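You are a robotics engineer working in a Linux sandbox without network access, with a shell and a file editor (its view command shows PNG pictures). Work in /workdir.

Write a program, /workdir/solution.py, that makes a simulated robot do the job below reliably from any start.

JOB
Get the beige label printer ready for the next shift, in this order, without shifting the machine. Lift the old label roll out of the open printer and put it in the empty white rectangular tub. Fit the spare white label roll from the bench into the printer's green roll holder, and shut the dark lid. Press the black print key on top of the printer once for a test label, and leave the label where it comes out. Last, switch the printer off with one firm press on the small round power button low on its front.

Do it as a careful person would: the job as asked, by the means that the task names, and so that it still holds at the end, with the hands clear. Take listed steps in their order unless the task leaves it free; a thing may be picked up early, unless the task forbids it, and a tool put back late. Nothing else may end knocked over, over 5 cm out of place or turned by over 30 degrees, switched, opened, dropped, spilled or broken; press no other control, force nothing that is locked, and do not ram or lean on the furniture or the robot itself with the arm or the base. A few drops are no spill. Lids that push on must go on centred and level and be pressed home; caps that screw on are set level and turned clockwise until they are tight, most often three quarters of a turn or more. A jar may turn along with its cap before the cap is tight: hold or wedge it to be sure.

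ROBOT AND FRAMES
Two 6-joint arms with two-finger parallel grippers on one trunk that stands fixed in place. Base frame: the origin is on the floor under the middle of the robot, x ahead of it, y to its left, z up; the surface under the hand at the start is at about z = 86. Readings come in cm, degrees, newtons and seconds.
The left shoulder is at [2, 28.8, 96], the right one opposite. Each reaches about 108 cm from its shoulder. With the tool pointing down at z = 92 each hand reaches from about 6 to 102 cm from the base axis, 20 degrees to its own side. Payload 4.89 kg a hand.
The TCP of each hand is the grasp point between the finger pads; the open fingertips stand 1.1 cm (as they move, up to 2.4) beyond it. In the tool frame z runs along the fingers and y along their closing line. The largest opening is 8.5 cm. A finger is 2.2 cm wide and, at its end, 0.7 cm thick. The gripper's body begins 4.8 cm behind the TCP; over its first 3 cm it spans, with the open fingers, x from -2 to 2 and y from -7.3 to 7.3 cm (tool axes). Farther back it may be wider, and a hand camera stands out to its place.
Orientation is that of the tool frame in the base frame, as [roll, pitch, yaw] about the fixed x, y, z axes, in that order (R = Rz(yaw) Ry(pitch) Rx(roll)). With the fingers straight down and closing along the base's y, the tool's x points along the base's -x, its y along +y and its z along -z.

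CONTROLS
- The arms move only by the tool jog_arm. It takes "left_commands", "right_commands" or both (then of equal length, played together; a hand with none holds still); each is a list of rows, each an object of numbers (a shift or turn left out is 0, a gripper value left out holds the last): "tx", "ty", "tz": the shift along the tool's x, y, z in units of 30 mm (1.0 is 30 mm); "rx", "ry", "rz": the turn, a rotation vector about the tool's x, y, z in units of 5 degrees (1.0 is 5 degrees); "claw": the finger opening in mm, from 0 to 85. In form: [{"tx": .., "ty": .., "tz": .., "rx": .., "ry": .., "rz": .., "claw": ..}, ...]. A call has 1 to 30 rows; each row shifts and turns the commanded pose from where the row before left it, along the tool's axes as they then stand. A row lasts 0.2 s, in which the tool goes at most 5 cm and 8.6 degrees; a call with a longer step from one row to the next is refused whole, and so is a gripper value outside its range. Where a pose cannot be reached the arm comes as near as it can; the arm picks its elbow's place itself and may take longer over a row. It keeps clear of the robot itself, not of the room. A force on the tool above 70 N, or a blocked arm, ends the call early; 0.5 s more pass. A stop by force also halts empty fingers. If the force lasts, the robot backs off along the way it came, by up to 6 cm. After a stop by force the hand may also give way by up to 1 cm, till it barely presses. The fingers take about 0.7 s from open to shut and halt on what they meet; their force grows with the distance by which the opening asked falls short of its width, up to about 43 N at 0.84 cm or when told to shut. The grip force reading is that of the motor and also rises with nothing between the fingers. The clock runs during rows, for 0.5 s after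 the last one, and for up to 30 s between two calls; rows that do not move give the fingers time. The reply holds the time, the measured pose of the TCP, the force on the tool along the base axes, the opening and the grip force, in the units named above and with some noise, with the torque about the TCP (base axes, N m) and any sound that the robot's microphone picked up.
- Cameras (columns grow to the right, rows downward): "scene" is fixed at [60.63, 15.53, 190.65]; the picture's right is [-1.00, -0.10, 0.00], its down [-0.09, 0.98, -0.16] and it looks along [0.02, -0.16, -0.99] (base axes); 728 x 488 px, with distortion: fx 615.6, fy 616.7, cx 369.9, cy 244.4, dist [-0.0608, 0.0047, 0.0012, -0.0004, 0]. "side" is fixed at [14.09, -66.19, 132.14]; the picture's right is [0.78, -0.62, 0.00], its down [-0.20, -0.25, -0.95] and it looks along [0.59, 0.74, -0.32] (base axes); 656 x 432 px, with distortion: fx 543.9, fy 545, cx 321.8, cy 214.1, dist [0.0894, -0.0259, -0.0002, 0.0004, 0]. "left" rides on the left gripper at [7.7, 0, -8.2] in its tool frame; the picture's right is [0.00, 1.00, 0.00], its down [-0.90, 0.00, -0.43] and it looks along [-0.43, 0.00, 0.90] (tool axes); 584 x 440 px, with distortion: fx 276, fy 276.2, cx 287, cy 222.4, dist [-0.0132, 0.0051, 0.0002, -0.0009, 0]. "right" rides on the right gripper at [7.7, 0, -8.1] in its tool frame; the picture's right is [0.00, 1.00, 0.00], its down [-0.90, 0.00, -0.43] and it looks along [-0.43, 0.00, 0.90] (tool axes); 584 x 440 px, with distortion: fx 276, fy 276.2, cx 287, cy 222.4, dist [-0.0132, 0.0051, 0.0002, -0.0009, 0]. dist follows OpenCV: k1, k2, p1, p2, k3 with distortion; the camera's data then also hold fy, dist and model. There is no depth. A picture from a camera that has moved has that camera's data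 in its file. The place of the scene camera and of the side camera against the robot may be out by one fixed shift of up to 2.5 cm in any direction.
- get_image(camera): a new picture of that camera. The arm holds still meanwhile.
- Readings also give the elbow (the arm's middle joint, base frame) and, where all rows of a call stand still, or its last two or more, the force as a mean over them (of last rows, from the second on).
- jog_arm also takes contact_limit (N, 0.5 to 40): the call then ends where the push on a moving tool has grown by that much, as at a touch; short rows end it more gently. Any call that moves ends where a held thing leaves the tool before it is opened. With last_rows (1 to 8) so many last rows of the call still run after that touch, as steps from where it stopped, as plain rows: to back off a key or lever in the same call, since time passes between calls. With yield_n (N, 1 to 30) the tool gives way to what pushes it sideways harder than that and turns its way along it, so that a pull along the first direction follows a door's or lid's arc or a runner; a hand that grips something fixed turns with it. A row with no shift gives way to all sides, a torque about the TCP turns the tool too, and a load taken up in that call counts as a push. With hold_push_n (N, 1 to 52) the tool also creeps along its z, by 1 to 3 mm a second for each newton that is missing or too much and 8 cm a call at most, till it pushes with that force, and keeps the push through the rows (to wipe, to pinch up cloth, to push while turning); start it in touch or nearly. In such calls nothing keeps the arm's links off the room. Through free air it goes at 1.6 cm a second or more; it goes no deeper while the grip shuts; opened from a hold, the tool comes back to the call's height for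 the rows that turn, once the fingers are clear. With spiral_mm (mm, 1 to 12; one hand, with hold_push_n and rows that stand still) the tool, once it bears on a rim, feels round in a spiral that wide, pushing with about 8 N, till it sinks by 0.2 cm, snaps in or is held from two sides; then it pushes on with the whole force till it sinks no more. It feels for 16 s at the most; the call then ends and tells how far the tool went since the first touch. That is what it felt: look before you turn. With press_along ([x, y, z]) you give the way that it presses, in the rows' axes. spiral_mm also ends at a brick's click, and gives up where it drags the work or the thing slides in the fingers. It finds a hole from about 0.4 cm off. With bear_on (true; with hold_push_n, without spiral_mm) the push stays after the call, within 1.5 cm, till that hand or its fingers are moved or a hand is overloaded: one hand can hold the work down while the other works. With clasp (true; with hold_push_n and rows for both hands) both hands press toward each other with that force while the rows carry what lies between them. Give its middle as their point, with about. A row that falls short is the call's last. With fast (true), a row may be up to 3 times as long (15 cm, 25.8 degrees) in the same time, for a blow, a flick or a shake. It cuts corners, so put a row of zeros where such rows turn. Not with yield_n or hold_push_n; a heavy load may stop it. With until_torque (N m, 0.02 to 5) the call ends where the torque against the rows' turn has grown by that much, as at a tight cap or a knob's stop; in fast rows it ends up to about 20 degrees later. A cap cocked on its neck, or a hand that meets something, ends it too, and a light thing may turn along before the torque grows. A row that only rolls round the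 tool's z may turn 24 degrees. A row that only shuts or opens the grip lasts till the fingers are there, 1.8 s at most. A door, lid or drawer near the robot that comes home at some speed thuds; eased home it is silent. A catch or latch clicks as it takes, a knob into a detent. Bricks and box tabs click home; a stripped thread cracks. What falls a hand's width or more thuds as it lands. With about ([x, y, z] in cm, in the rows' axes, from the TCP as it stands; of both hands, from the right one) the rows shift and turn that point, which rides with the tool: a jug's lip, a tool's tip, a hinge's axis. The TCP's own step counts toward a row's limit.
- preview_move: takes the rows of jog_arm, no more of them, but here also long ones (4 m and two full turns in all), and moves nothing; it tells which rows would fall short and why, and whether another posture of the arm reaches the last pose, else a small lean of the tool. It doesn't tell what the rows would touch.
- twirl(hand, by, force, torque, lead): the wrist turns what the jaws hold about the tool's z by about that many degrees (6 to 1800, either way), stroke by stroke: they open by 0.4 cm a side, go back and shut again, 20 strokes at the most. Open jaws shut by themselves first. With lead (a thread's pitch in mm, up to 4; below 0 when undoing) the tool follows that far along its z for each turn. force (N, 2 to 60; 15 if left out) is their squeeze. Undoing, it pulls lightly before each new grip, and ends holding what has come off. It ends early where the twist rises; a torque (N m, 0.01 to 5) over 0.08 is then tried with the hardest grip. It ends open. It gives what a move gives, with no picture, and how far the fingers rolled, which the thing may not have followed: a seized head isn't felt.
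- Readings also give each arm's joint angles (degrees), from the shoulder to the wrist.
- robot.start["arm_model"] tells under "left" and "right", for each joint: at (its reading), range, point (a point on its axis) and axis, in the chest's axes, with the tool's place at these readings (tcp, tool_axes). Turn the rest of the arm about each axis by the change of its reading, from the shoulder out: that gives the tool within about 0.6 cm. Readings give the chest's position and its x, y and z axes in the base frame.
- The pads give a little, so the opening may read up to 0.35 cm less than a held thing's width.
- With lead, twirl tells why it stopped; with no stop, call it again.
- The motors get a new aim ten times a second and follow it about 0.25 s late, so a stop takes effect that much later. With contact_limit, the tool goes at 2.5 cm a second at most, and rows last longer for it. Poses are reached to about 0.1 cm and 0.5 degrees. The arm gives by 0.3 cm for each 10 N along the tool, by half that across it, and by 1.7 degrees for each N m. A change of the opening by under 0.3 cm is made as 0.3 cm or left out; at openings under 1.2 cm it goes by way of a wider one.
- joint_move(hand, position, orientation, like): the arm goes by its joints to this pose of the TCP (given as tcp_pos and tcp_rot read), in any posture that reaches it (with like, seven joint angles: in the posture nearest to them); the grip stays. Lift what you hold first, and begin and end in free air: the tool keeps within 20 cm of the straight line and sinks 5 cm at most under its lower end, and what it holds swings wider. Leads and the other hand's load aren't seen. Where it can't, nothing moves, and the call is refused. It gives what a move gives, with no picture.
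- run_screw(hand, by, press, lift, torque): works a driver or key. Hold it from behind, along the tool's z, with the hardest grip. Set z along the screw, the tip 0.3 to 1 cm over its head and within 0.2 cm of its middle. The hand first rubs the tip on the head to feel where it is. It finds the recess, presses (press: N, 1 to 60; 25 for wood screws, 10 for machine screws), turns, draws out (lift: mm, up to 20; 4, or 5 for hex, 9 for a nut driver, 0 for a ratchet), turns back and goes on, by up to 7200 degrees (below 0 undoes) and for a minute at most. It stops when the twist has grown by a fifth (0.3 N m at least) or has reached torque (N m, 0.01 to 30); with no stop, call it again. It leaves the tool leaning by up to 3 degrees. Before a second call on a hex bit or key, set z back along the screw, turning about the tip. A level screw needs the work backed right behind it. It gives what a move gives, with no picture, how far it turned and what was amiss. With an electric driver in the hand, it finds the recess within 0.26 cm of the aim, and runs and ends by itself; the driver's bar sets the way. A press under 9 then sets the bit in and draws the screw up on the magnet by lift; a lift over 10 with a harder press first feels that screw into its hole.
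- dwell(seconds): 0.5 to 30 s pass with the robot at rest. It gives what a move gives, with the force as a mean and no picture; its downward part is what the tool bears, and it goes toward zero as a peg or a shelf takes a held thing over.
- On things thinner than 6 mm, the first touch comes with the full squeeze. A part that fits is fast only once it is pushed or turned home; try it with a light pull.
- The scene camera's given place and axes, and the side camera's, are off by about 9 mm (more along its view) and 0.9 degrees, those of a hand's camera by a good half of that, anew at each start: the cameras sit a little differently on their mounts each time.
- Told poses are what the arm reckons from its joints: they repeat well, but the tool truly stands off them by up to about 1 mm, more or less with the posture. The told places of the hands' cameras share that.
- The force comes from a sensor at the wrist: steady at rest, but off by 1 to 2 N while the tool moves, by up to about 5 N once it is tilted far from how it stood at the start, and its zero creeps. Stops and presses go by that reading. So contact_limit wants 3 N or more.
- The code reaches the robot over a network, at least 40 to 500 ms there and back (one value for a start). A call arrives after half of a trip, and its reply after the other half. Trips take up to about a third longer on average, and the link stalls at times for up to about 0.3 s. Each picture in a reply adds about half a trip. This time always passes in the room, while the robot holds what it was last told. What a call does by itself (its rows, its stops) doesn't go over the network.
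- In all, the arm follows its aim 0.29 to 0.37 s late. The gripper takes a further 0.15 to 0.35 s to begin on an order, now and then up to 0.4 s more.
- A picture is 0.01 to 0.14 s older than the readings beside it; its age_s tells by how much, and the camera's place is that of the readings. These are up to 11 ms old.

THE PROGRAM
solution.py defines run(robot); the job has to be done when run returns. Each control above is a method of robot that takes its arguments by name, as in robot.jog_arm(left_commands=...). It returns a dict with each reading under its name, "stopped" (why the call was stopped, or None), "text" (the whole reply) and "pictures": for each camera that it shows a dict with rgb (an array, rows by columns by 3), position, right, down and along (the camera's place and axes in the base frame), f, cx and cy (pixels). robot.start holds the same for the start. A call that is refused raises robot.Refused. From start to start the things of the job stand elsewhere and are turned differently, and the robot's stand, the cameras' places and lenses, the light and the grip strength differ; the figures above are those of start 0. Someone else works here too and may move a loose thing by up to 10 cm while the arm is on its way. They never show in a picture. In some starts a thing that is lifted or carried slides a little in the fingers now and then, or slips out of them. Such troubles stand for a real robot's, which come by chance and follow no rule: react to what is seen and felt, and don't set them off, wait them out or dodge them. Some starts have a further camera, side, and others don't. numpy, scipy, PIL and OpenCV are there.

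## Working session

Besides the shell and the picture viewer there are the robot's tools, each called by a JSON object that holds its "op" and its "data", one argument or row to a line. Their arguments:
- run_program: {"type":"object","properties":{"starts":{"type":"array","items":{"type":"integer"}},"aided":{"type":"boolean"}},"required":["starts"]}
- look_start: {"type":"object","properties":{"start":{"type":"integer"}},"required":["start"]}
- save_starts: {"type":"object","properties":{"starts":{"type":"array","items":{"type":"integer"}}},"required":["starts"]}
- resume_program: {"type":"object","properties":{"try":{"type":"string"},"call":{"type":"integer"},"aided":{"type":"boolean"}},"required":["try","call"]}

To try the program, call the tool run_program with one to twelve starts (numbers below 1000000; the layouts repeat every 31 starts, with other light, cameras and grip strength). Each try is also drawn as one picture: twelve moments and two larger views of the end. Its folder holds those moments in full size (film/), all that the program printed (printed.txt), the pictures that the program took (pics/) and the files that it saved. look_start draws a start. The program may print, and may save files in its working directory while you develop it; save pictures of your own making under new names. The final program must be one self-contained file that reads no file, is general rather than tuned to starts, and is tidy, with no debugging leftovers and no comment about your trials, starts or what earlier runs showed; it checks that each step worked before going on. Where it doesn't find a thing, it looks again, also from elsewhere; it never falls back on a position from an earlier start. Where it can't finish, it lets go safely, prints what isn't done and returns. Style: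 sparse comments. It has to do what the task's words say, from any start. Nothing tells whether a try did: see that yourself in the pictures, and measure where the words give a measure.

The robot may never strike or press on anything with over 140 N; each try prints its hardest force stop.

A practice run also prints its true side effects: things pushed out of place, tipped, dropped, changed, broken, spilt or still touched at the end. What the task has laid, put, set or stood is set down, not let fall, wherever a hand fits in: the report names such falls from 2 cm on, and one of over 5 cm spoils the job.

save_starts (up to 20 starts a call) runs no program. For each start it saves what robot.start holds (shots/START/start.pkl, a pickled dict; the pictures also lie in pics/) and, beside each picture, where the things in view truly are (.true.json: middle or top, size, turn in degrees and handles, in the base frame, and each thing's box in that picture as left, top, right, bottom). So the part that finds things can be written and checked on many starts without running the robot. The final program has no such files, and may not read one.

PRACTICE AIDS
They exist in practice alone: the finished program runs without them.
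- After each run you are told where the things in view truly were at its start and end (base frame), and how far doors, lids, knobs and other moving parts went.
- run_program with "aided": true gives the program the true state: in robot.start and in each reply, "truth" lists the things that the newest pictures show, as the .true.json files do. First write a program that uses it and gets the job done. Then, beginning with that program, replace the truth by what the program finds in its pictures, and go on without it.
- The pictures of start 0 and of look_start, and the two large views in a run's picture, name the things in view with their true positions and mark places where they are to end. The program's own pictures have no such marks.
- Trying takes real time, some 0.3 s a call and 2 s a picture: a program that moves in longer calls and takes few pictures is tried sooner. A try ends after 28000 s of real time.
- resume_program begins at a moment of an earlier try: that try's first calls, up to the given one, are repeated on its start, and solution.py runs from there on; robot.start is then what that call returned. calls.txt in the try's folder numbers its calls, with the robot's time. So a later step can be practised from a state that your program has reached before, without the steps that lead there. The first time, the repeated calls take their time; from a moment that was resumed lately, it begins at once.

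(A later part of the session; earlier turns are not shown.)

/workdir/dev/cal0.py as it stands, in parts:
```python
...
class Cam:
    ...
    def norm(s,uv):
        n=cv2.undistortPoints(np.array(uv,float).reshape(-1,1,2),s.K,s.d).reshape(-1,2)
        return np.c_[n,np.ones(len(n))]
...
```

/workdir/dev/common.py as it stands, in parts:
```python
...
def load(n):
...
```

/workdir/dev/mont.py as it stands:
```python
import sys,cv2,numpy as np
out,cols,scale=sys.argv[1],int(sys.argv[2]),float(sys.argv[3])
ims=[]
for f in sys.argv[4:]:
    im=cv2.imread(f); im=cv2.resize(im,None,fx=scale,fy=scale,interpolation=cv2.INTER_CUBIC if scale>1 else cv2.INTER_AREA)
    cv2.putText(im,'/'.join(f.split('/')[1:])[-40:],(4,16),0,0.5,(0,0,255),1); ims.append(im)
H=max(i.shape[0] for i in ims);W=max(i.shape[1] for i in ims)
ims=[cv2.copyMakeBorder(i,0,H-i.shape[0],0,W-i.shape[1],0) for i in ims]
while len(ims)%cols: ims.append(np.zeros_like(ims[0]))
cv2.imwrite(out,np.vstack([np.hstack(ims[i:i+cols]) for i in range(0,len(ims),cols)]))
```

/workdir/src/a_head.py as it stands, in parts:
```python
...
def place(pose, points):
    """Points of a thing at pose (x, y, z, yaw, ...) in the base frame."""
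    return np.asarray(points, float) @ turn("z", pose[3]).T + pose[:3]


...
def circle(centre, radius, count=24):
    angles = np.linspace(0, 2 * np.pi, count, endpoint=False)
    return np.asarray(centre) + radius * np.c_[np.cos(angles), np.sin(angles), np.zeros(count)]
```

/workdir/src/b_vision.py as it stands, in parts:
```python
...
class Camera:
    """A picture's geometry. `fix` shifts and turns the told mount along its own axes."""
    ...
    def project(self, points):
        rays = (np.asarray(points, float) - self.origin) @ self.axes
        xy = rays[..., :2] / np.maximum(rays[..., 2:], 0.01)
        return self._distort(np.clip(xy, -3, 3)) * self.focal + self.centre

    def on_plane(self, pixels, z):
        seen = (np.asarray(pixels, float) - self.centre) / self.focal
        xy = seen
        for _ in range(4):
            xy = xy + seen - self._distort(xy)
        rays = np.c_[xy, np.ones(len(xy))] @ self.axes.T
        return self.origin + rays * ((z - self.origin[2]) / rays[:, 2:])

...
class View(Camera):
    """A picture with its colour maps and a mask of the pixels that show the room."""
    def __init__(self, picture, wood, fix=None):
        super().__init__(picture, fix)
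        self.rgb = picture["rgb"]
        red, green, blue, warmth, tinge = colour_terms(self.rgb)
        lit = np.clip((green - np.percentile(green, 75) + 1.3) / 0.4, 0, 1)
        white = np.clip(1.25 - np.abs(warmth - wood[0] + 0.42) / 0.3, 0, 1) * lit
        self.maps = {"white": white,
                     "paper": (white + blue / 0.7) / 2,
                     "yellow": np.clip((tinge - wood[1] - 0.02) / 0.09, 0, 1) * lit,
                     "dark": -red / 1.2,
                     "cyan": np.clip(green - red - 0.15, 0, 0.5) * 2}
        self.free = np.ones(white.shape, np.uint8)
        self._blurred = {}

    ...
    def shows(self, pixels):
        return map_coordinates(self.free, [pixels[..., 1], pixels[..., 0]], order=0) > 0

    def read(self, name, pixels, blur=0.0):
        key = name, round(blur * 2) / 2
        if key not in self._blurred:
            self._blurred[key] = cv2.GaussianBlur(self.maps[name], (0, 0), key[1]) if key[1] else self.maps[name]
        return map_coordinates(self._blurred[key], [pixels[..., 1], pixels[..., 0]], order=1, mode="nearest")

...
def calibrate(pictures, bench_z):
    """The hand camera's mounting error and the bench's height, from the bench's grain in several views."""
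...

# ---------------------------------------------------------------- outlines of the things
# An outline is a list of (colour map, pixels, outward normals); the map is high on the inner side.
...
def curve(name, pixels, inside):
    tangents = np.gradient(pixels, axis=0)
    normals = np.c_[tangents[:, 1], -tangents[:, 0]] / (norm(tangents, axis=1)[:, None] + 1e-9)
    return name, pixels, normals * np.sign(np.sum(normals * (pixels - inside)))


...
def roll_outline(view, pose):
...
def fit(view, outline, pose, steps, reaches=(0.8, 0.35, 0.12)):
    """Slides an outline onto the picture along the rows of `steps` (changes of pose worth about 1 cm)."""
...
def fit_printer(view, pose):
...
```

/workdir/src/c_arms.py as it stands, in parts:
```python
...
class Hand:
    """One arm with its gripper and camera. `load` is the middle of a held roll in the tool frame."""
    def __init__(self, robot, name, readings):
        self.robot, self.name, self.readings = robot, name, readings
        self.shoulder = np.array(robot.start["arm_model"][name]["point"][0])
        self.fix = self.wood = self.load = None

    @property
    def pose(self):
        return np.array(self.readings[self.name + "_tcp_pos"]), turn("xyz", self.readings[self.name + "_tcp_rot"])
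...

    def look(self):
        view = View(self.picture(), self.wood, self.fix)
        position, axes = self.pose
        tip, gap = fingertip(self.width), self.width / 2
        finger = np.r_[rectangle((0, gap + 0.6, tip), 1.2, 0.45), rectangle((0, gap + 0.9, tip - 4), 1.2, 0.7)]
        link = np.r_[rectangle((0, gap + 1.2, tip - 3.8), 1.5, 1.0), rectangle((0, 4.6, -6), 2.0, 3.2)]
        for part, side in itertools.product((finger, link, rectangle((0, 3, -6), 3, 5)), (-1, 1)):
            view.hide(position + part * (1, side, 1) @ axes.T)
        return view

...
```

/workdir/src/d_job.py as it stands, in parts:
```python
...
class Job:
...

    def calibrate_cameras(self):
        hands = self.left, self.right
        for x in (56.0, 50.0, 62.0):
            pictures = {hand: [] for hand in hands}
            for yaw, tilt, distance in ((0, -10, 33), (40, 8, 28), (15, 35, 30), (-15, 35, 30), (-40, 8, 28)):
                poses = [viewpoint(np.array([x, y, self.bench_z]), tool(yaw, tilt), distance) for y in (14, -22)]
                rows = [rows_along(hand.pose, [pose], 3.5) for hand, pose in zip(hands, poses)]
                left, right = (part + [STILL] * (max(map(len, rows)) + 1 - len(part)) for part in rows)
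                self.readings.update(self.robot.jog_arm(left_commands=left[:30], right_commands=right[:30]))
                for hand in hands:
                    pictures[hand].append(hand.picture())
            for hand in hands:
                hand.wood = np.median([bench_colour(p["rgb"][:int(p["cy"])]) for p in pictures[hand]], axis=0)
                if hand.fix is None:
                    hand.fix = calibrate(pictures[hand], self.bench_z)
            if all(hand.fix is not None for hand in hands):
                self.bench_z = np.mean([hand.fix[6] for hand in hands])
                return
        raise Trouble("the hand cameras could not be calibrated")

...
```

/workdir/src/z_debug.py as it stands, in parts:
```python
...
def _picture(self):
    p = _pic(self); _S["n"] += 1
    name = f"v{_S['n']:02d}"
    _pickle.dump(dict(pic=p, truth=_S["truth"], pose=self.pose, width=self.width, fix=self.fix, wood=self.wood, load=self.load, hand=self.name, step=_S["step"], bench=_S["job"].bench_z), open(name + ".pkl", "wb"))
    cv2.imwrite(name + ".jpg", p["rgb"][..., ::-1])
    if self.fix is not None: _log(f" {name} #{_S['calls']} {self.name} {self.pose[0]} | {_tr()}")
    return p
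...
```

{"op": "run_program", "data": {
  "starts": [0],
  "aided": true
}}

```text
start 0: the program ran to its end; ended at 128 s after 79 calls; force stops 0; side effects: label roll is still touched; picture: runs/012_start0/film.png
truly, at the start (base frame, cm): label roll middle [84.7, 10.0, 90.4], turned -90.0 degrees; sorting tub top [71.6, -26.7, 86.2], turned -12.0 degrees; label roll middle [67.3, 26.0, 89.5], turned -90.0 degrees; printer lid middle [91.7, 10.0, 102.6], turned to 78.0 degrees (shut 0.0, open 105.0); print key middle [75.5, 6.0, 94.7], slid to -0.0 (shut 0.0, open 0.2); printer power key middle [73.5, 6.0, 88.5], slid to -0.0 (shut 0.0, open 0.2); label printer middle [82.2, 10.0, 90.7], turned -90.0 degrees
truly, at the end (base frame, cm): label roll middle [71.6, -26.8, 89.9], turned -102.0 degrees; sorting tub top [71.6, -26.7, 86.2], turned -12.0 degrees; label roll middle [85.1, 9.9, 94.8], turned -90.0 degrees; printer lid middle [91.7, 10.0, 102.6], turned to 77.9 degrees (shut 0.0, open 105.0); print key middle [75.5, 6.0, 94.7], slid to -0.0 (shut 0.0, open 0.2); printer power key middle [73.5, 6.0, 88.5], slid to -0.0 (shut 0.0, open 0.2); label printer middle [82.2, 10.0, 90.7], turned -90.0 degrees; jar lid middle [82.0, 27.0, 93.1], turned -90.0 degrees; small parts jar middle [82.0, 27.0, 89.7], turned -90.0 degrees; lock box key middle [83.4, -11.1, 86.3], turned -70.0 degrees; white charging plug middle [108.5, -1.2, 86.3], turned 0.0 degrees; power bank middle [110.0, 18.5, 86.8], turned 0.0 degrees; sponge middle [45.0, -52.0, 87.6]; white charging cord middle [109.0, -17.3, 86.3]; black printer cord middle [110.7, -17.2, 87.8]; sorting tub middle [71.6, -26.7, 88.0], turned -12.0 degrees
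truly, parts that move: printer lid turns from 0 (shut) to 105 (open) degrees: 78 at the start, 77.9 to 78 on the way, 77.9 at the end; print key slides from 0 (shut) to 2 (open) mm: -0 at the start, -0 to -0 on the way, -0 at the end; printer power key slides from 0 (shut) to 2 (open) mm: -0 at the start, -0 to -0 on the way, -0 at the end; spray bottle trigger turns from 0 (shut) to 20 (open) degrees: -0 at the start, -0 to -0 on the way, -0 at the end; power strip switch turns from -12 (shut) to 12 (open) degrees: 12 at the start, 12 to 12 on the way, 12 at the end; top left drawer slides from 0 (shut) to 420 (open) mm: 0 at the start, 0 to 0 on the way, 0 at the end
_down(hand, centre)
    ~~~~~~~~~~~~~^^^^^^^^^^^^^^
  File "solution.py", line 822, in g
    try: r = f(*a, **k)
             ~^^^^^^^^^
  File "solution.py", line 687, in set_down
    raise Trouble("the roll met something on its way down")
<run_path>.Trouble: the roll met something on its way down
```

```bash
cd /workdir && cut -c1-230 runs/012_start0/log.txt | grep -v '^ *File\|^    [ a-z~]' 
```

```text
== survey t 0.0 call 0
   calibrate: [-0.42  0.65 -1.1  -0.04 -0.43 -0.04 86.04]
   calibrate: [ 0.14  0.11  0.59  0.04 -0.27  0.4  86.14]
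   find_printer: [85.69  9.01 86.09 -0.06] s0.50 | [45.36  5.66 86.09  0.07] s0.06
   find_printer: [89.05 15.   86.09 -0.81] s0.30 | [106.87 -41.64  86.09 -69.3 ] s0.14
 v11 #20 left [ 81.98   9.07 106.48] | roll [84.7, 10.0, 90.4] -90.0 [86.5, 94.2];  tub [71.6, -26.7, 86.2] -12.0 ; roll [67.3, 26.0, 89.5] -90.0 [85.3, 93.8]; nter [82.2, 10.0, 90.7] -90.0 ;  tub [71.6, -26.7, 88.0] -12.0 
   find_printer: [84.72  9.92 86.09 -0.3 ] s0.60 | [ 92.39  12.29  86.09 -32.75] s0.04
== remove_old_roll t 24.6 call 20
   find_tub: [ 72.9  -27.79  86.09 168.49] s0.68 | [94.43  9.36 86.09  1.19] s0.02
   find_tub: [ 75.49 -24.11  86.09 168.27] s0.41 | [25.33 16.87 86.09 92.16] s0.00
 v12 #25 right [ 73.95 -27.82 105.61] | roll [84.7, 10.0, 90.4] -90.0 [86.5, 94.2];  tub [71.6, -26.7, 86.2] -12.0 ; roll [67.3, 26.0, 89.5] -90.0 [85.3, 93.8]; nter [82.2, 10.0, 90.7] -90.0 ;  tub [71.6, -26.7, 88.0] -12.0 
   find_tub: [ 71.63 -26.78  86.09 347.51] s0.80 | [115.2  -35.69  86.09  88.63] s0.00
 v13 #30 right [ 78.23   9.95 106.67] | roll [84.7, 10.0, 90.4] -90.0 [86.5, 94.2];  tub [71.6, -26.7, 86.2] -12.0 ; roll [67.3, 26.0, 89.5] -90.0 [85.3, 93.8]; nter [82.2, 10.0, 90.7] -90.0 ;  tub [71.6, -26.7, 88.0] -12.0 
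   find_printer: [84.82  9.73 86.09 -0.63] s0.51 | [108.36   7.53  86.09  58.32] s0.00
   fit_roll: [84.46  9.98 91.38 -1.09  3.85] s0.41
   first_reached: 17
  #33 t44.6 right 1 {} -> [78.23, 9.96, 106.68] F[-0.6, 0.6, 0.0] w7.63 None 
 v14 #36 right [84.25  9.79 98.03] | roll [84.7, 10.0, 90.4] -90.0 [86.5, 94.2];  tub [71.6, -26.7, 86.2] -12.0 ; roll [67.3, 26.0, 89.5] -90.0 [85.3, 93.8]; nter [82.2, 10.0, 90.7] -90.0 ;  tub [71.6, -26.7, 88.0] -12.0 
   fit_roll: [84.81  9.65 90.49 -0.9   0.  ] s0.42
  #37 t50.7 right 10 {'contact_limit': 6} -> [84.28, 9.68, 94.04] F[-0.2, 0.5, 0.2] w7.63 None 
  #38 t53.0 right 1 {} -> [84.29, 9.62, 93.99] F[-0.4, 0.6, 0.3] w6.2 None 
  #40 t57.2 right 12 {'contact_limit': 8} -> [84.3, 9.62, 99.55] F[-0.3, 0.6, -2.3] w6.2 None 
 v15 #43 right [ 75.59 -26.8  105.5 ] | roll [75.3, -26.8, 101.9] -90.0 [97.8, 105.9];  tub [71.6, -26.7, 86.2] -12.0 ; roll [67.3, 26.0, 89.5] -90.0 [85.3, 93.8]; nter [82.2, 10.0, 90.7] -90.0 ;  tub [71.6, -26.7, 88.0] -12.0 
   look_past_load: [ 0.54 -0.    3.07]
   find_tub: [ 71.54 -26.75  86.09 -12.51] s0.73 | [115.44 -35.81  86.09  87.41] s0.00
   first_reached: 5
 v16 #46 right [ 71.79 -26.74  98.66] | roll [71.5, -26.7, 95.0] -102.0 [91.0, 99.1];  tub [71.6, -26.7, 86.2] -12.0 ; roll [67.3, 26.0, 89.5] -90.0 [85.3, 93.8]; nter [82.2, 10.0, 90.7] -90.0 ;  tub [71.6, -26.7, 88.0] -12.0 
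   look_past_load: [ 0.35 -0.    3.2 ]
   fit_tub: [ 71.91 -26.72  86.09 -13.02] s0.65
  #48 t71.5 right 13 {'contact_limit': 6} -> [71.71, -26.83, 93.88] F[-0.2, 0.6, -1.3] w6.2 None 
  #49 t73.6 right 16 {'contact_limit': 4} -> [71.68, -26.83, 93.59] F[-0.5, 0.2, -1.3] w6.2 stopped in row 7 (right hand): the force 
  #50 t74.8 right 1 {} -> [71.68, -26.82, 93.6] F[-0.4, 0.3, 0.6] w7.68 None 
 v17 #55 right [ 73.38 -26.67 104.62] | roll [71.6, -26.8, 89.9] -102.0 [85.7, 94.1];  tub [71.6, -26.7, 86.2] -12.0 ; roll [67.3, 26.0, 89.5] -90.0 [85.3, 93.8]; nter [82.2, 10.0, 90.7] -90.0 ;  tub [71.6, -26.7, 88.0] -12.0 
   fit_roll: [ 71.75 -26.94  89.99 -12.98   0.  ] s0.33
== fit_spare_roll t 80.1 call 55
   find_rolls: [68.2  25.19 89.69  0.16  0.  ] s0.60 | [76.84  5.81 89.69 80.7   0.  ] s0.26
   find_rolls: [27.56 12.95 89.69 96.66  0.  ] s0.20 | [106.9  -34.97  89.19  16.92  90.  ] s0.14
 v18 #60 left [ 69.97  25.16 104.21] | roll [71.6, -26.8, 89.9] -102.0 [85.7, 94.1];  tub [71.6, -26.7, 86.2] -12.0 ; roll [67.3, 26.0, 89.5] -90.0 [85.3, 93.8]; nter [82.2, 10.0, 90.7] -90.0 
   find_rolls: [ 67.32  25.98  89.69 179.87   0.  ] s0.65 | [ 84.42  50.76  89.69 158.61   0.  ] s0.09
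   first_reached: 10
  #62 t98.3 left 1 {} -> [69.98, 25.15, 104.19] F[-0.1, 0.3, -2.1] w7.63 None 
 v19 #65 left [67.   26.04 97.22] | roll [71.6, -26.8, 89.9] -102.0 [85.7, 94.1];  tub [71.6, -26.7, 86.2] -12.0 ; roll [67.3, 26.0, 89.5] -90.0 [85.3, 93.8]; nter [82.2, 10.0, 90.7] -90.0 
   fit_roll: [ 67.73  25.99  89.69 180.55   0.  ] s0.38
  #66 t104.2 left 10 {'contact_limit': 6} -> [67.43, 26.06, 93.11] F[-0.2, -0.2, -0.3] w7.63 None 
  #67 t106.4 left 1 {} -> [67.47, 26.04, 93.15] F[0.4, -0.7, -1.1] w6.2 None 
  #69 t110.7 left 12 {'contact_limit': 8} -> [67.47, 26.02, 98.62] F[0.7, -0.7, -2.9] w6.2 None 
 v20 #72 left [ 81.05   9.77 106.34] | roll [71.6, -26.8, 89.9] -102.0 [85.7, 94.1];  tub [71.6, -26.7, 86.2] -12.0 ; roll [80.6, 9.8, 102.8] -91.0 [98.8, 106.8]; nter [82.2, 10.0, 90.7] -90.0 ;  tub [71.6, -26.7, 88.0] -12.0 
   look_past_load: [0.81 0.   3.29]
   find_printer: [84.72  9.89 86.09 -0.32] s0.58 | [82.21 15.23 86.09 -9.22] s0.01
   first_reached: 10
 v21 #75 left [84.91  9.87 99.38] | roll [71.6, -26.8, 89.9] -102.0 [85.7, 94.1];  tub [71.6, -26.7, 86.2] -12.0 ; roll [84.8, 9.8, 95.8] -90.0 [91.6, 100.0]; nter [82.2, 10.0, 90.7] -90.0 ;  tub [71.6, -26.7, 88.0] -12.0 
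   look_past_load: [0.87 0.   2.25]
   fit_printer: [84.66  9.96 86.09  0.01] s0.00
  #77 t124.3 left 13 {'contact_limit': 6} -> [85.2, 9.89, 93.96] F[-0.8, 0.1, 2.1] w6.2 None 
  #78 t125.8 left 21 {'contact_limit': 4} -> [85.21, 9.89, 93.96] F[-0.9, -0.1, -1.0] w6.2 stopped in row 4 (left hand): the force  
   ! set_down: the roll met something on its way down
Traceback (most recent call last):
<run_path>.Trouble: the roll met something on its way down

real time 224.8276162147522 cpu 17.710530489
```

```bash
cd /workdir && cat > dev/lib.py <<'E'
import sys,time,pickle,glob,json,os
exec(open('/workdir/src/a_head.py').read()+open('/workdir/src/b_vision.py').read()+open('/workdir/src/c_arms.py').read()+open('/workdir/src/d_job.py').read())
np.set_printoptions(suppress=True,precision=2,linewidth=200)
class FakeHand(Hand):
    def __init__(s,d): s.d=d; s.fix,s.wood,s.load,s.name=d['fix'],d['wood'],d['load'],d['hand']
    pose=property(lambda s:s.d['pose']); width=property(lambda s:s.d['width'])
    def picture(s): return s.d['pic']
def rec(path): return pickle.load(open(path,'rb'))
def things(d,name): return [t for t in d['truth'] if t['name']==name]
def true_rolls(d): return [np.r_[t['centre'],t['yaw']+90,0.] for t in things(d,'label roll')]
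def true_printer(d):
    t=things(d,'label printer')[0]; y=t['yaw']+90
    return np.r_[place(np.r_[t['centre'][:2],86,y],[2.5,0,0]),y]
def true_tub(d):
    t=[t for t in things(d,'sorting tub')][-1]
    return np.r_[t.get('centre',t.get('top'))[:2],86,t['yaw']]
def draw(v,edges_list,scale=2,crop=None):
    im=cv2.resize(v.rgb[...,::-1],None,fx=scale,fy=scale,interpolation=cv2.INTER_CUBIC)
    for edges,col in edges_list:
        for e in edges:
            for p,ok in zip(e[1],v.shows(e[1])):
                cv2.circle(im,tuple(((p+.5)*scale-.5).round().astype(int)),1,col if ok else (0,0,0),-1)
    if crop: im=im[crop[0]*scale:crop[1]*scale,crop[2]*scale:crop[3]*scale]
    return im
def sheet(ims,cols,out='/workdir/view/m.png'):
    ims=list(ims)
    while len(ims)%cols: ims.append(np.zeros_like(ims[0]))
    cv2.imwrite(out,np.vstack([np.hstack(ims[i:i+cols]) for i in range(0,len(ims),cols)]))
E
cat > dev/t9.py <<'E'
exec(open('dev/lib.py').read())
ims=[]
for n in (13,14,15,17,19,21):
    d=rec(f'runs/012_start0/v{n}.pkl'); h=FakeHand(d); v=h.look()
    r=min(true_rolls(d),key=lambda r:norm(r[:3]-d['pose'][0]))
    print(n,r,(r[:3]-d['pose'][0])@d['pose'][1])
    ims.append(draw(v,[(roll_outline(v,r),(0,0,255))],2,(70,370,150,430)))
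sheet(ims,3)
E
python3 dev/t9.py
```

```text
13 [84.7 10.  90.4  0.   0. ] [-1.09  0.11 17.47]
14 [84.7 10.  90.4  0.   0. ] [1.79 0.2  7.43]
15 [ 75.3 -26.8 101.9   0.    0. ] [0.6  0.01 3.56]
17 [ 71.6 -26.8  89.9 -12.    0. ] [ 3.06 -0.11 14.51]
19 [67.3 26.  89.5  0.   0. ] [ 1.06 -0.03  7.65]
21 [84.8  9.8 95.8  0.   0. ] [ 0.71 -0.06  3.51]
```

View /workdir/view/m.png

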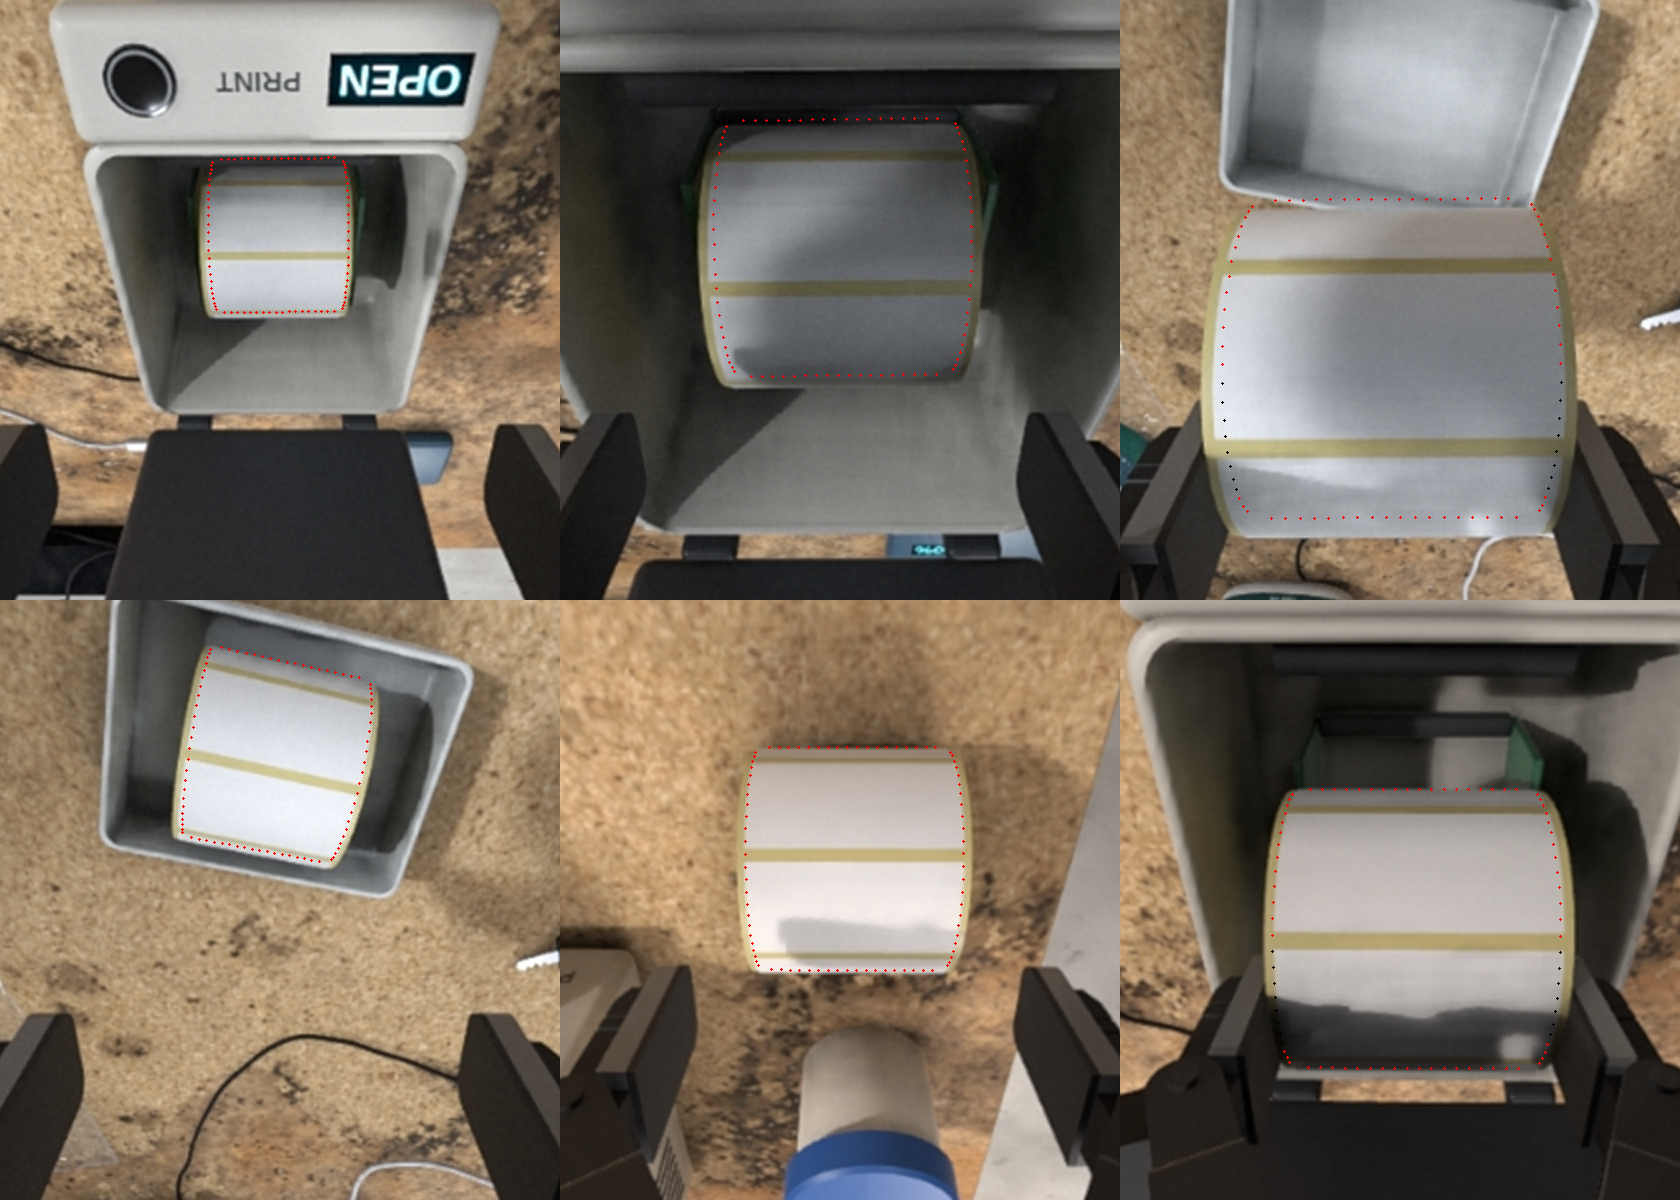

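```bash
cd /workdir && cat > dev/t10.py <<'E'
exec(open('dev/lib.py').read())
ims=[]
for h,ids in (('left',(1,3,5,7,9)),('right',(2,4,6,8,10))):
    D=[rec(f'runs/012_start0/v{n:02d}.pkl') for n in ids]; P=[d['pic'] for d in D]
    fix=calibrate(P,86.); print(h,fix, D[0]['width'])
    for drop in range(5): print('  ',calibrate(P[:drop]+P[drop+1:],86.))
    for d in D:
        c=Camera(d['pic']); print('   cam in tool',(c.origin-d['pose'][0])@d['pose'][1], d['pic']['age_s'])
    mx=np.max([p['rgb'] for p in P],0); pic=dict(P[0],rgb=mx)
    v=View(pic,(.45,.04),fix); pos,ax=D[0]['pose']; g=D[0]['width']/2
    E=[]
    for s in (-1,1):
        pts=np.r_[np.linspace((1.1,g+.7,1.1),(1.1,g,1.1),6),np.linspace((1.1,g,1.1),(-1.1,g,1.1),10),np.linspace((-1.1,g,1.1),(-1.1,g,-2.6),12)]*(1,s,1)
        E.append(('dark',v.project(pos+pts@ax.T),None))
    im=draw(v,[(E,(0,0,255))],4,(235,365,130,460)); ims.append(im)
sheet(ims,1)
E
python3 dev/t10.py; python3 dev/mont.py view/m2.png 5 0.6 runs/012_start0/v0[13579].jpg runs/012_start0/v0[2468].jpg runs/012_start0/v10.jpg
```

```text
left [-0.42  0.65 -1.1  -0.04 -0.43 -0.04 86.04] 8.51
   [-0.42  0.79 -1.82 -0.15 -0.45 -0.03 86.07]
   [-0.42  0.57 -0.92 -0.06 -0.41 -0.15 86.04]
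   [-0.37  0.6  -0.94 -0.07 -0.51 -0.04 86.05]
   [-0.43  0.65 -1.12 -0.03 -0.41 -0.   86.03]
   [-0.46  0.7  -1.47 -0.08 -0.38 -0.15 86.01]
   cam in tool [ 7.73 -0.   -8.23] 0.03
   cam in tool [ 7.68  0.02 -8.2 ] 0.044
   cam in tool [ 7.66  0.02 -8.2 ] 0.038
   cam in tool [ 7.67  0.01 -8.19] 0.023
   cam in tool [ 7.71 -0.01 -8.19] 0.03
right [ 0.14  0.11  0.59  0.04 -0.27  0.4  86.14] 8.51
   [ 0.08  0.26 -0.29 -0.15 -0.09  0.28 86.17]
   [ 0.11  0.    0.91  0.01 -0.2   0.26 86.14]
   [ 0.19  0.1   0.78  0.08 -0.33  0.26 86.17]
   [ 0.11  0.06  0.7  -0.   -0.25  0.51 86.12]
   [ 0.13  0.15  0.27 -0.   -0.29  0.38 86.12]
   cam in tool [ 7.65 -0.03 -8.24] 0.041
   cam in tool [ 7.67 -0.07 -8.15] 0.035
   cam in tool [ 7.58 -0.04 -8.18] 0.029
   cam in tool [ 7.59 -0.07 -8.18] 0.047
   cam in tool [ 7.62  0.03 -8.21] 0.044
```

View /workdir/view/m.png

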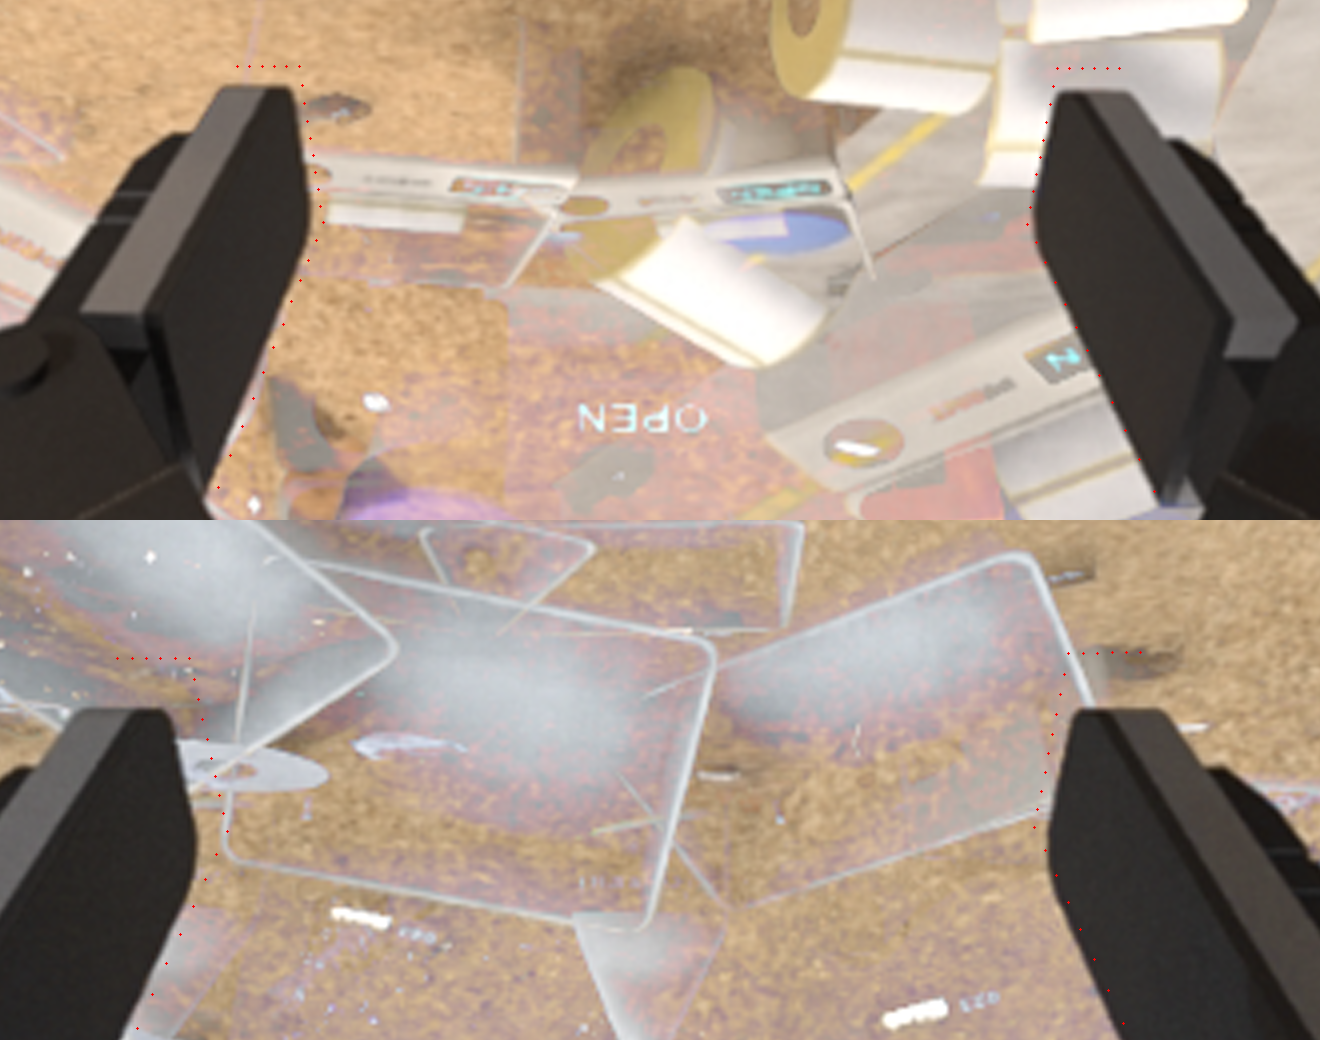

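View /workdir/view/m2.png

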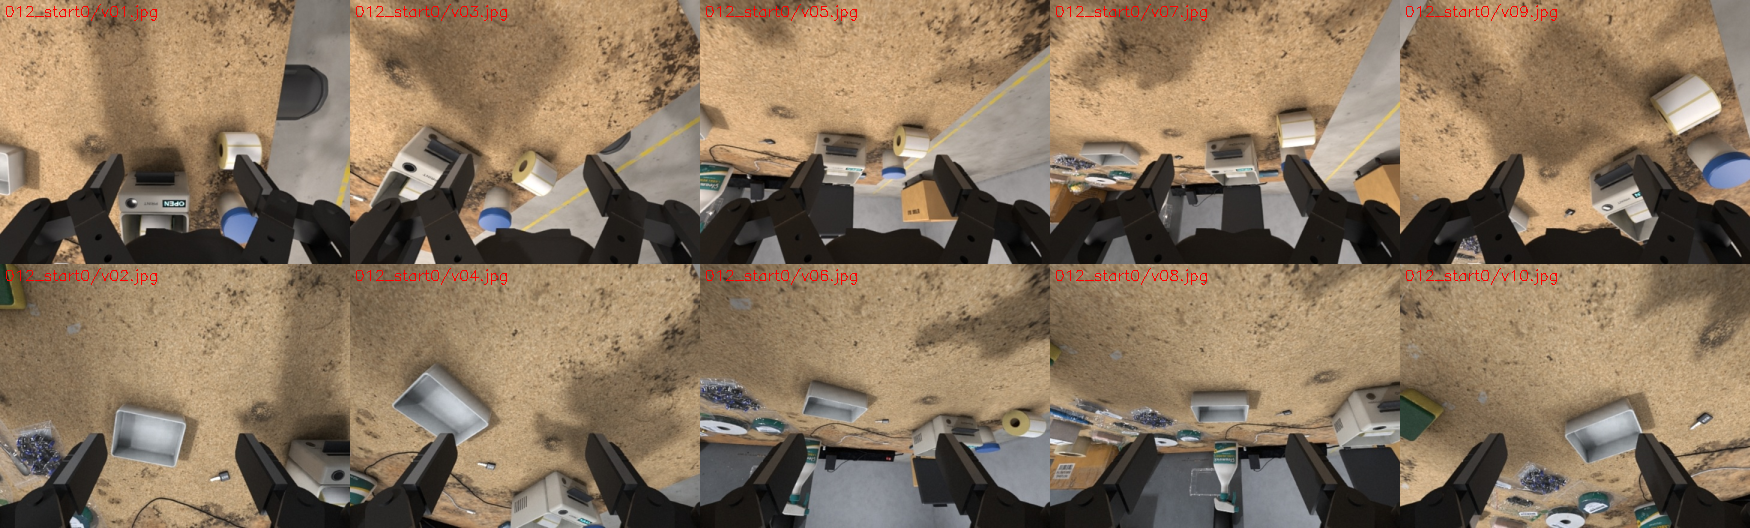

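```bash
cd /workdir && python3 - <<'E'
s=open('src/b_vision.py').read()
i=s.index('def calibrate'); j=s.index('# ---------------------------------------------------------------- outlines')
s=s[:i]+s[j:]
s=s.replace('''"dark": -red / 1.2,''','''"dark": -red / 1.2,
                     "dim": -np.exp(red) / 255,''')
s+='''# ---------------------------------------------------------------- the hand cameras' mounting error

def bench_matches(pictures, bench_z):
    """For pairs of pictures, the pixels that show the same specks of the bench."""
    sift = cv2.SIFT_create(1500, contrastThreshold=0.015)
    features = []
    for picture in pictures:
        grey = cv2.cvtColor(picture["rgb"][:int(picture["cy"]) + 15], cv2.COLOR_RGB2GRAY)
        points, descriptors = sift.detectAndCompute(grey, None)
        if len(points) > 20:
            features.append((picture, np.array([p.pt for p in points]) - 0.25, descriptors))
    pairs = []
    for (a, a_points, a_marks), (b, b_points, b_marks) in itertools.combinations(features, 2):
        matches = [m for m, other in cv2.BFMatcher().knnMatch(a_marks, b_marks, k=2) if m.distance < 0.8 * other.distance]
        in_a, in_b = a_points[[m.queryIdx for m in matches]], b_points[[m.trainIdx for m in matches]]
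        near = np.flatnonzero(norm(Camera(a).on_plane(in_a, bench_z) - Camera(b).on_plane(in_b, bench_z), axis=1) < 4)
        if len(near) >= 12:
            keep = near[::max(1, len(near) // 120)]
            pairs.append((a, in_a[keep], b, in_b[keep]))
    return pairs


def finger_outline(view, position, axes, width):
    tip, gap = 1.1, width / 2
    lines = [((1.1, gap + 0.5, tip - 0.08), (1.1, gap + 0.15, tip - 0.08)),
             ((0.8, gap, tip), (-0.8, gap, tip)), ((-1.1, gap, tip - 0.4), (-1.1, gap, tip - 3.0))]
    return [curve("dim", view.project(position + np.linspace(*line, 12) * (1, side, 1) @ axes.T),
                  view.project(position + axes @ (0.3, side * (gap + 0.6), 0.0)))
            for line in lines for side in (-1, 1)]


def calibrate(pictures, bench_z, tool_pose, width):
    """A camera's `fix` followed by the bench's height, or None. `tool_pose` belongs to the last picture.

    The bench's grain in several views gives the turn; the open fingers, close to the lens, give the shift.
    """
    pairs = bench_matches(pictures, bench_z)
    if len(pairs) < len(pictures):
        return None

    def misses(free, held=()):
        x = np.r_[held, free]
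        return np.concatenate([(Camera(b, x).project(Camera(a, x).on_plane(in_a, x[6])) - in_b).ravel()
                               for a, in_a, b, in_b in pairs])

    fix = np.r_[np.zeros(6), bench_z]
    for tolerance in (5.0, 1.5, 0.6):
        fix = least_squares(misses, fix, loss="cauchy", f_scale=tolerance).x
    position, axes = tool_pose
    brightest = dict(pictures[-1], rgb=np.max([picture["rgb"] for picture in pictures], axis=0))
    for reaches in ((0.5, 0.2, 0.08), (0.1, 0.05), (0.05,)):
        view = View(brightest, (0, 0), fix)
        seen = fit(view, lambda v, p: finger_outline(v, p, axes, width), position, view.axes.T * [[1], [1], [2]], reaches)
        shift = fix[:3] - (seen.pose - position) @ view.axes
        fix = np.r_[shift, least_squares(misses, fix[3:], loss="cauchy", f_scale=0.6, args=(shift,)).x]
    return fix if np.median(np.abs(misses(fix))) < 1.0 else None


'''
open('src/b_vision.py','w').write(s)
s=open('src/c_arms.py').read()
s=s.replace('''        self.fix = self.wood = self.load = None
''','''        self.fix = self.wood = self.load = None
        camera, (position, axes) = Camera(robot.start["pictures"][name]), self.pose
        self.tool_in_camera = (position - camera.origin) @ camera.axes, camera.axes.T @ axes
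''')
s=s.replace('''    def look(self):
''','''    def pose_at(self, picture):
        camera, (position, axes) = Camera(picture), self.tool_in_camera
        return camera.origin + camera.axes @ position, camera.axes @ axes

    def look(self):
''')
open('src/c_arms.py','w').write(s)
s=open('src/d_job.py').read()
s=s.replace("hand.fix = calibrate(pictures[hand], self.bench_z)","hand.fix = calibrate(pictures[hand], self.bench_z, hand.pose_at(pictures[hand][-1]), hand.width)")
s=s.replace("(max(map(len, rows)) + 1 - len(part))","(max(map(len, rows)) + 2 - len(part))")
open('src/d_job.py','w').write(s)
s=open('src/z_debug.py').read()
s=s.replace("pose=self.pose,","pose=self.pose_at(p),")
open('src/z_debug.py','w').write(s)
E
cat > dev/t10.py <<'E'
exec(open('dev/lib.py').read())
from types import SimpleNamespace as NS
st=pickle.load(open('shots/0/start.pkl','rb'))
ims=[]
for h,ids,n in (('left',(1,3,5,7,9),(11,20)),('right',(2,4,6,8,10),(13,))):
    H=Hand(NS(start=st),h,st)
    D=[rec(f'runs/012_start0/v{n:02d}.pkl') for n in ids]; P=[d['pic'] for d in D]
    cal=lambda P: calibrate(P,86.,H.pose_at(P[-1]),8.51)
    t0=time.time(); fix=cal(P); print(h,fix,time.time()-t0)
    for drop in range(5): print('  ',cal(P[:drop]+P[drop+1:]))
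    for k in n:
        d=rec(f'runs/012_start0/v{k}.pkl'); d['fix']=fix
        print(fit_printer(FakeHand(d).look(),np.array([84.7,10,fix[6],0])))
    mx=np.max([p['rgb'] for p in P],0); pic=dict(P[0],rgb=mx)
    v=View(pic,(.45,.04),fix)
    ims.append(draw(v,[(finger_outline(v,*H.pose_at(P[0]),8.51),(0,0,255))],4,(245,365,130,460)))
sheet(ims,1)
E
python3 dev/t10.py; python3 - <<'E'
import pickle,numpy as np,sys
from scipy.spatial.transform import Rotation as R
for n in range(0,40,5):
    s=pickle.load(open(f'/workdir/shots/{n}/start.pkl','rb')); o=[]
    for h in('left','right'):
        p=s['pictures'][h]; A=R.from_euler('xyz',s[h+'_tcp_rot'],degrees=True).as_matrix()
        o+=[((np.array(p['position'])-s[h+'_tcp_pos'])@A).round(2),(np.array(p['along'])@A).round(3),p['f'],p['rgb'].shape[:2]]
    print(n,*o)
E
```

```text
left [-0.39  0.46 -0.89 -0.25 -0.48 -0.01 86.  ] 1.051476240158081
   [-0.38  0.46 -0.87 -0.27 -0.5   0.03 86.02]
   [-0.41  0.47 -0.9  -0.21 -0.4  -0.16 86.01]
   [-0.39  0.45 -0.89 -0.28 -0.47 -0.03 86.01]
   [-0.37  0.48 -0.89 -0.22 -0.53  0.08 86.  ]
   [-0.38  0.46 -0.9  -0.24 -0.55  0.07 86.  ]
Found(pose=array([84.72,  9.94, 86.  , -0.36]), score=np.float32(0.56770366))
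Found(pose=array([84.73,  9.91, 86.  , -0.42]), score=np.float32(0.5788813))
right [ 0.29 -0.4   0.99 -0.69 -0.62  0.61 86.02] 1.2020313739776611
   [ 0.28 -0.42  1.   -0.8  -0.65  0.72 86.06]
   [ 0.26 -0.35  1.03 -0.54 -0.46  0.3  86.03]
   [ 0.27 -0.38  1.01 -0.67 -0.52  0.4  86.03]
   [ 0.37 -0.22  1.05 -0.37 -0.88  0.91 86.06]
   [ 0.39 -0.25  1.06 -0.35 -0.95  1.03 86.07]
Found(pose=array([84.75,  9.86, 86.02, -0.8 ]), score=np.float32(0.5918227))
0 [ 7.71  0.04 -8.22] [-0.431 -0.002  0.902] 276.0 (440, 584) [ 7.62 -0.06 -8.23] [-0.431 -0.002  0.902] 276.0 (440, 584)
5 [ 7.72 -0.   -8.19] [-0.431 -0.     0.902] 276.0 (440, 584) [ 7.61  0.02 -8.22] [-0.431 -0.001  0.903] 276.0 (440, 584)
10 [ 7.7  -0.03 -8.22] [-0.43  -0.001  0.903] 276.0 (440, 584) [ 7.66  0.05 -8.2 ] [-0.43  -0.001  0.903] 276.0 (440, 584)
15 [ 7.68  0.01 -8.18] [-0.43  -0.     0.903] 276.0 (440, 584) [ 7.76 -0.02 -8.21] [-0.43   0.001  0.903] 276.0 (440, 584)
20 [ 7.69 -0.01 -8.17] [-0.429 -0.001  0.903] 276.0 (440, 584) [ 7.61 -0.   -8.2 ] [-0.429 -0.002  0.903] 276.0 (440, 584)
25 [ 7.71 -0.01 -8.2 ] [-0.429 -0.002  0.903] 276.0 (440, 584) [ 7.63  0.07 -8.17] [-0.43  -0.002  0.903] 276.0 (440, 584)
30 [ 7.67  0.01 -8.21] [-0.432 -0.001  0.902] 276.0 (440, 584) [ 7.73  0.04 -8.19] [-0.433 -0.001  0.902] 276.0 (440, 584)
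35 [ 7.71  0.02 -8.17] [-0.433 -0.002  0.901] 276.0 (440, 584) [ 7.66 -0.02 -8.19] [-0.432 -0.001  0.902] 276.0 (440, 584)
```

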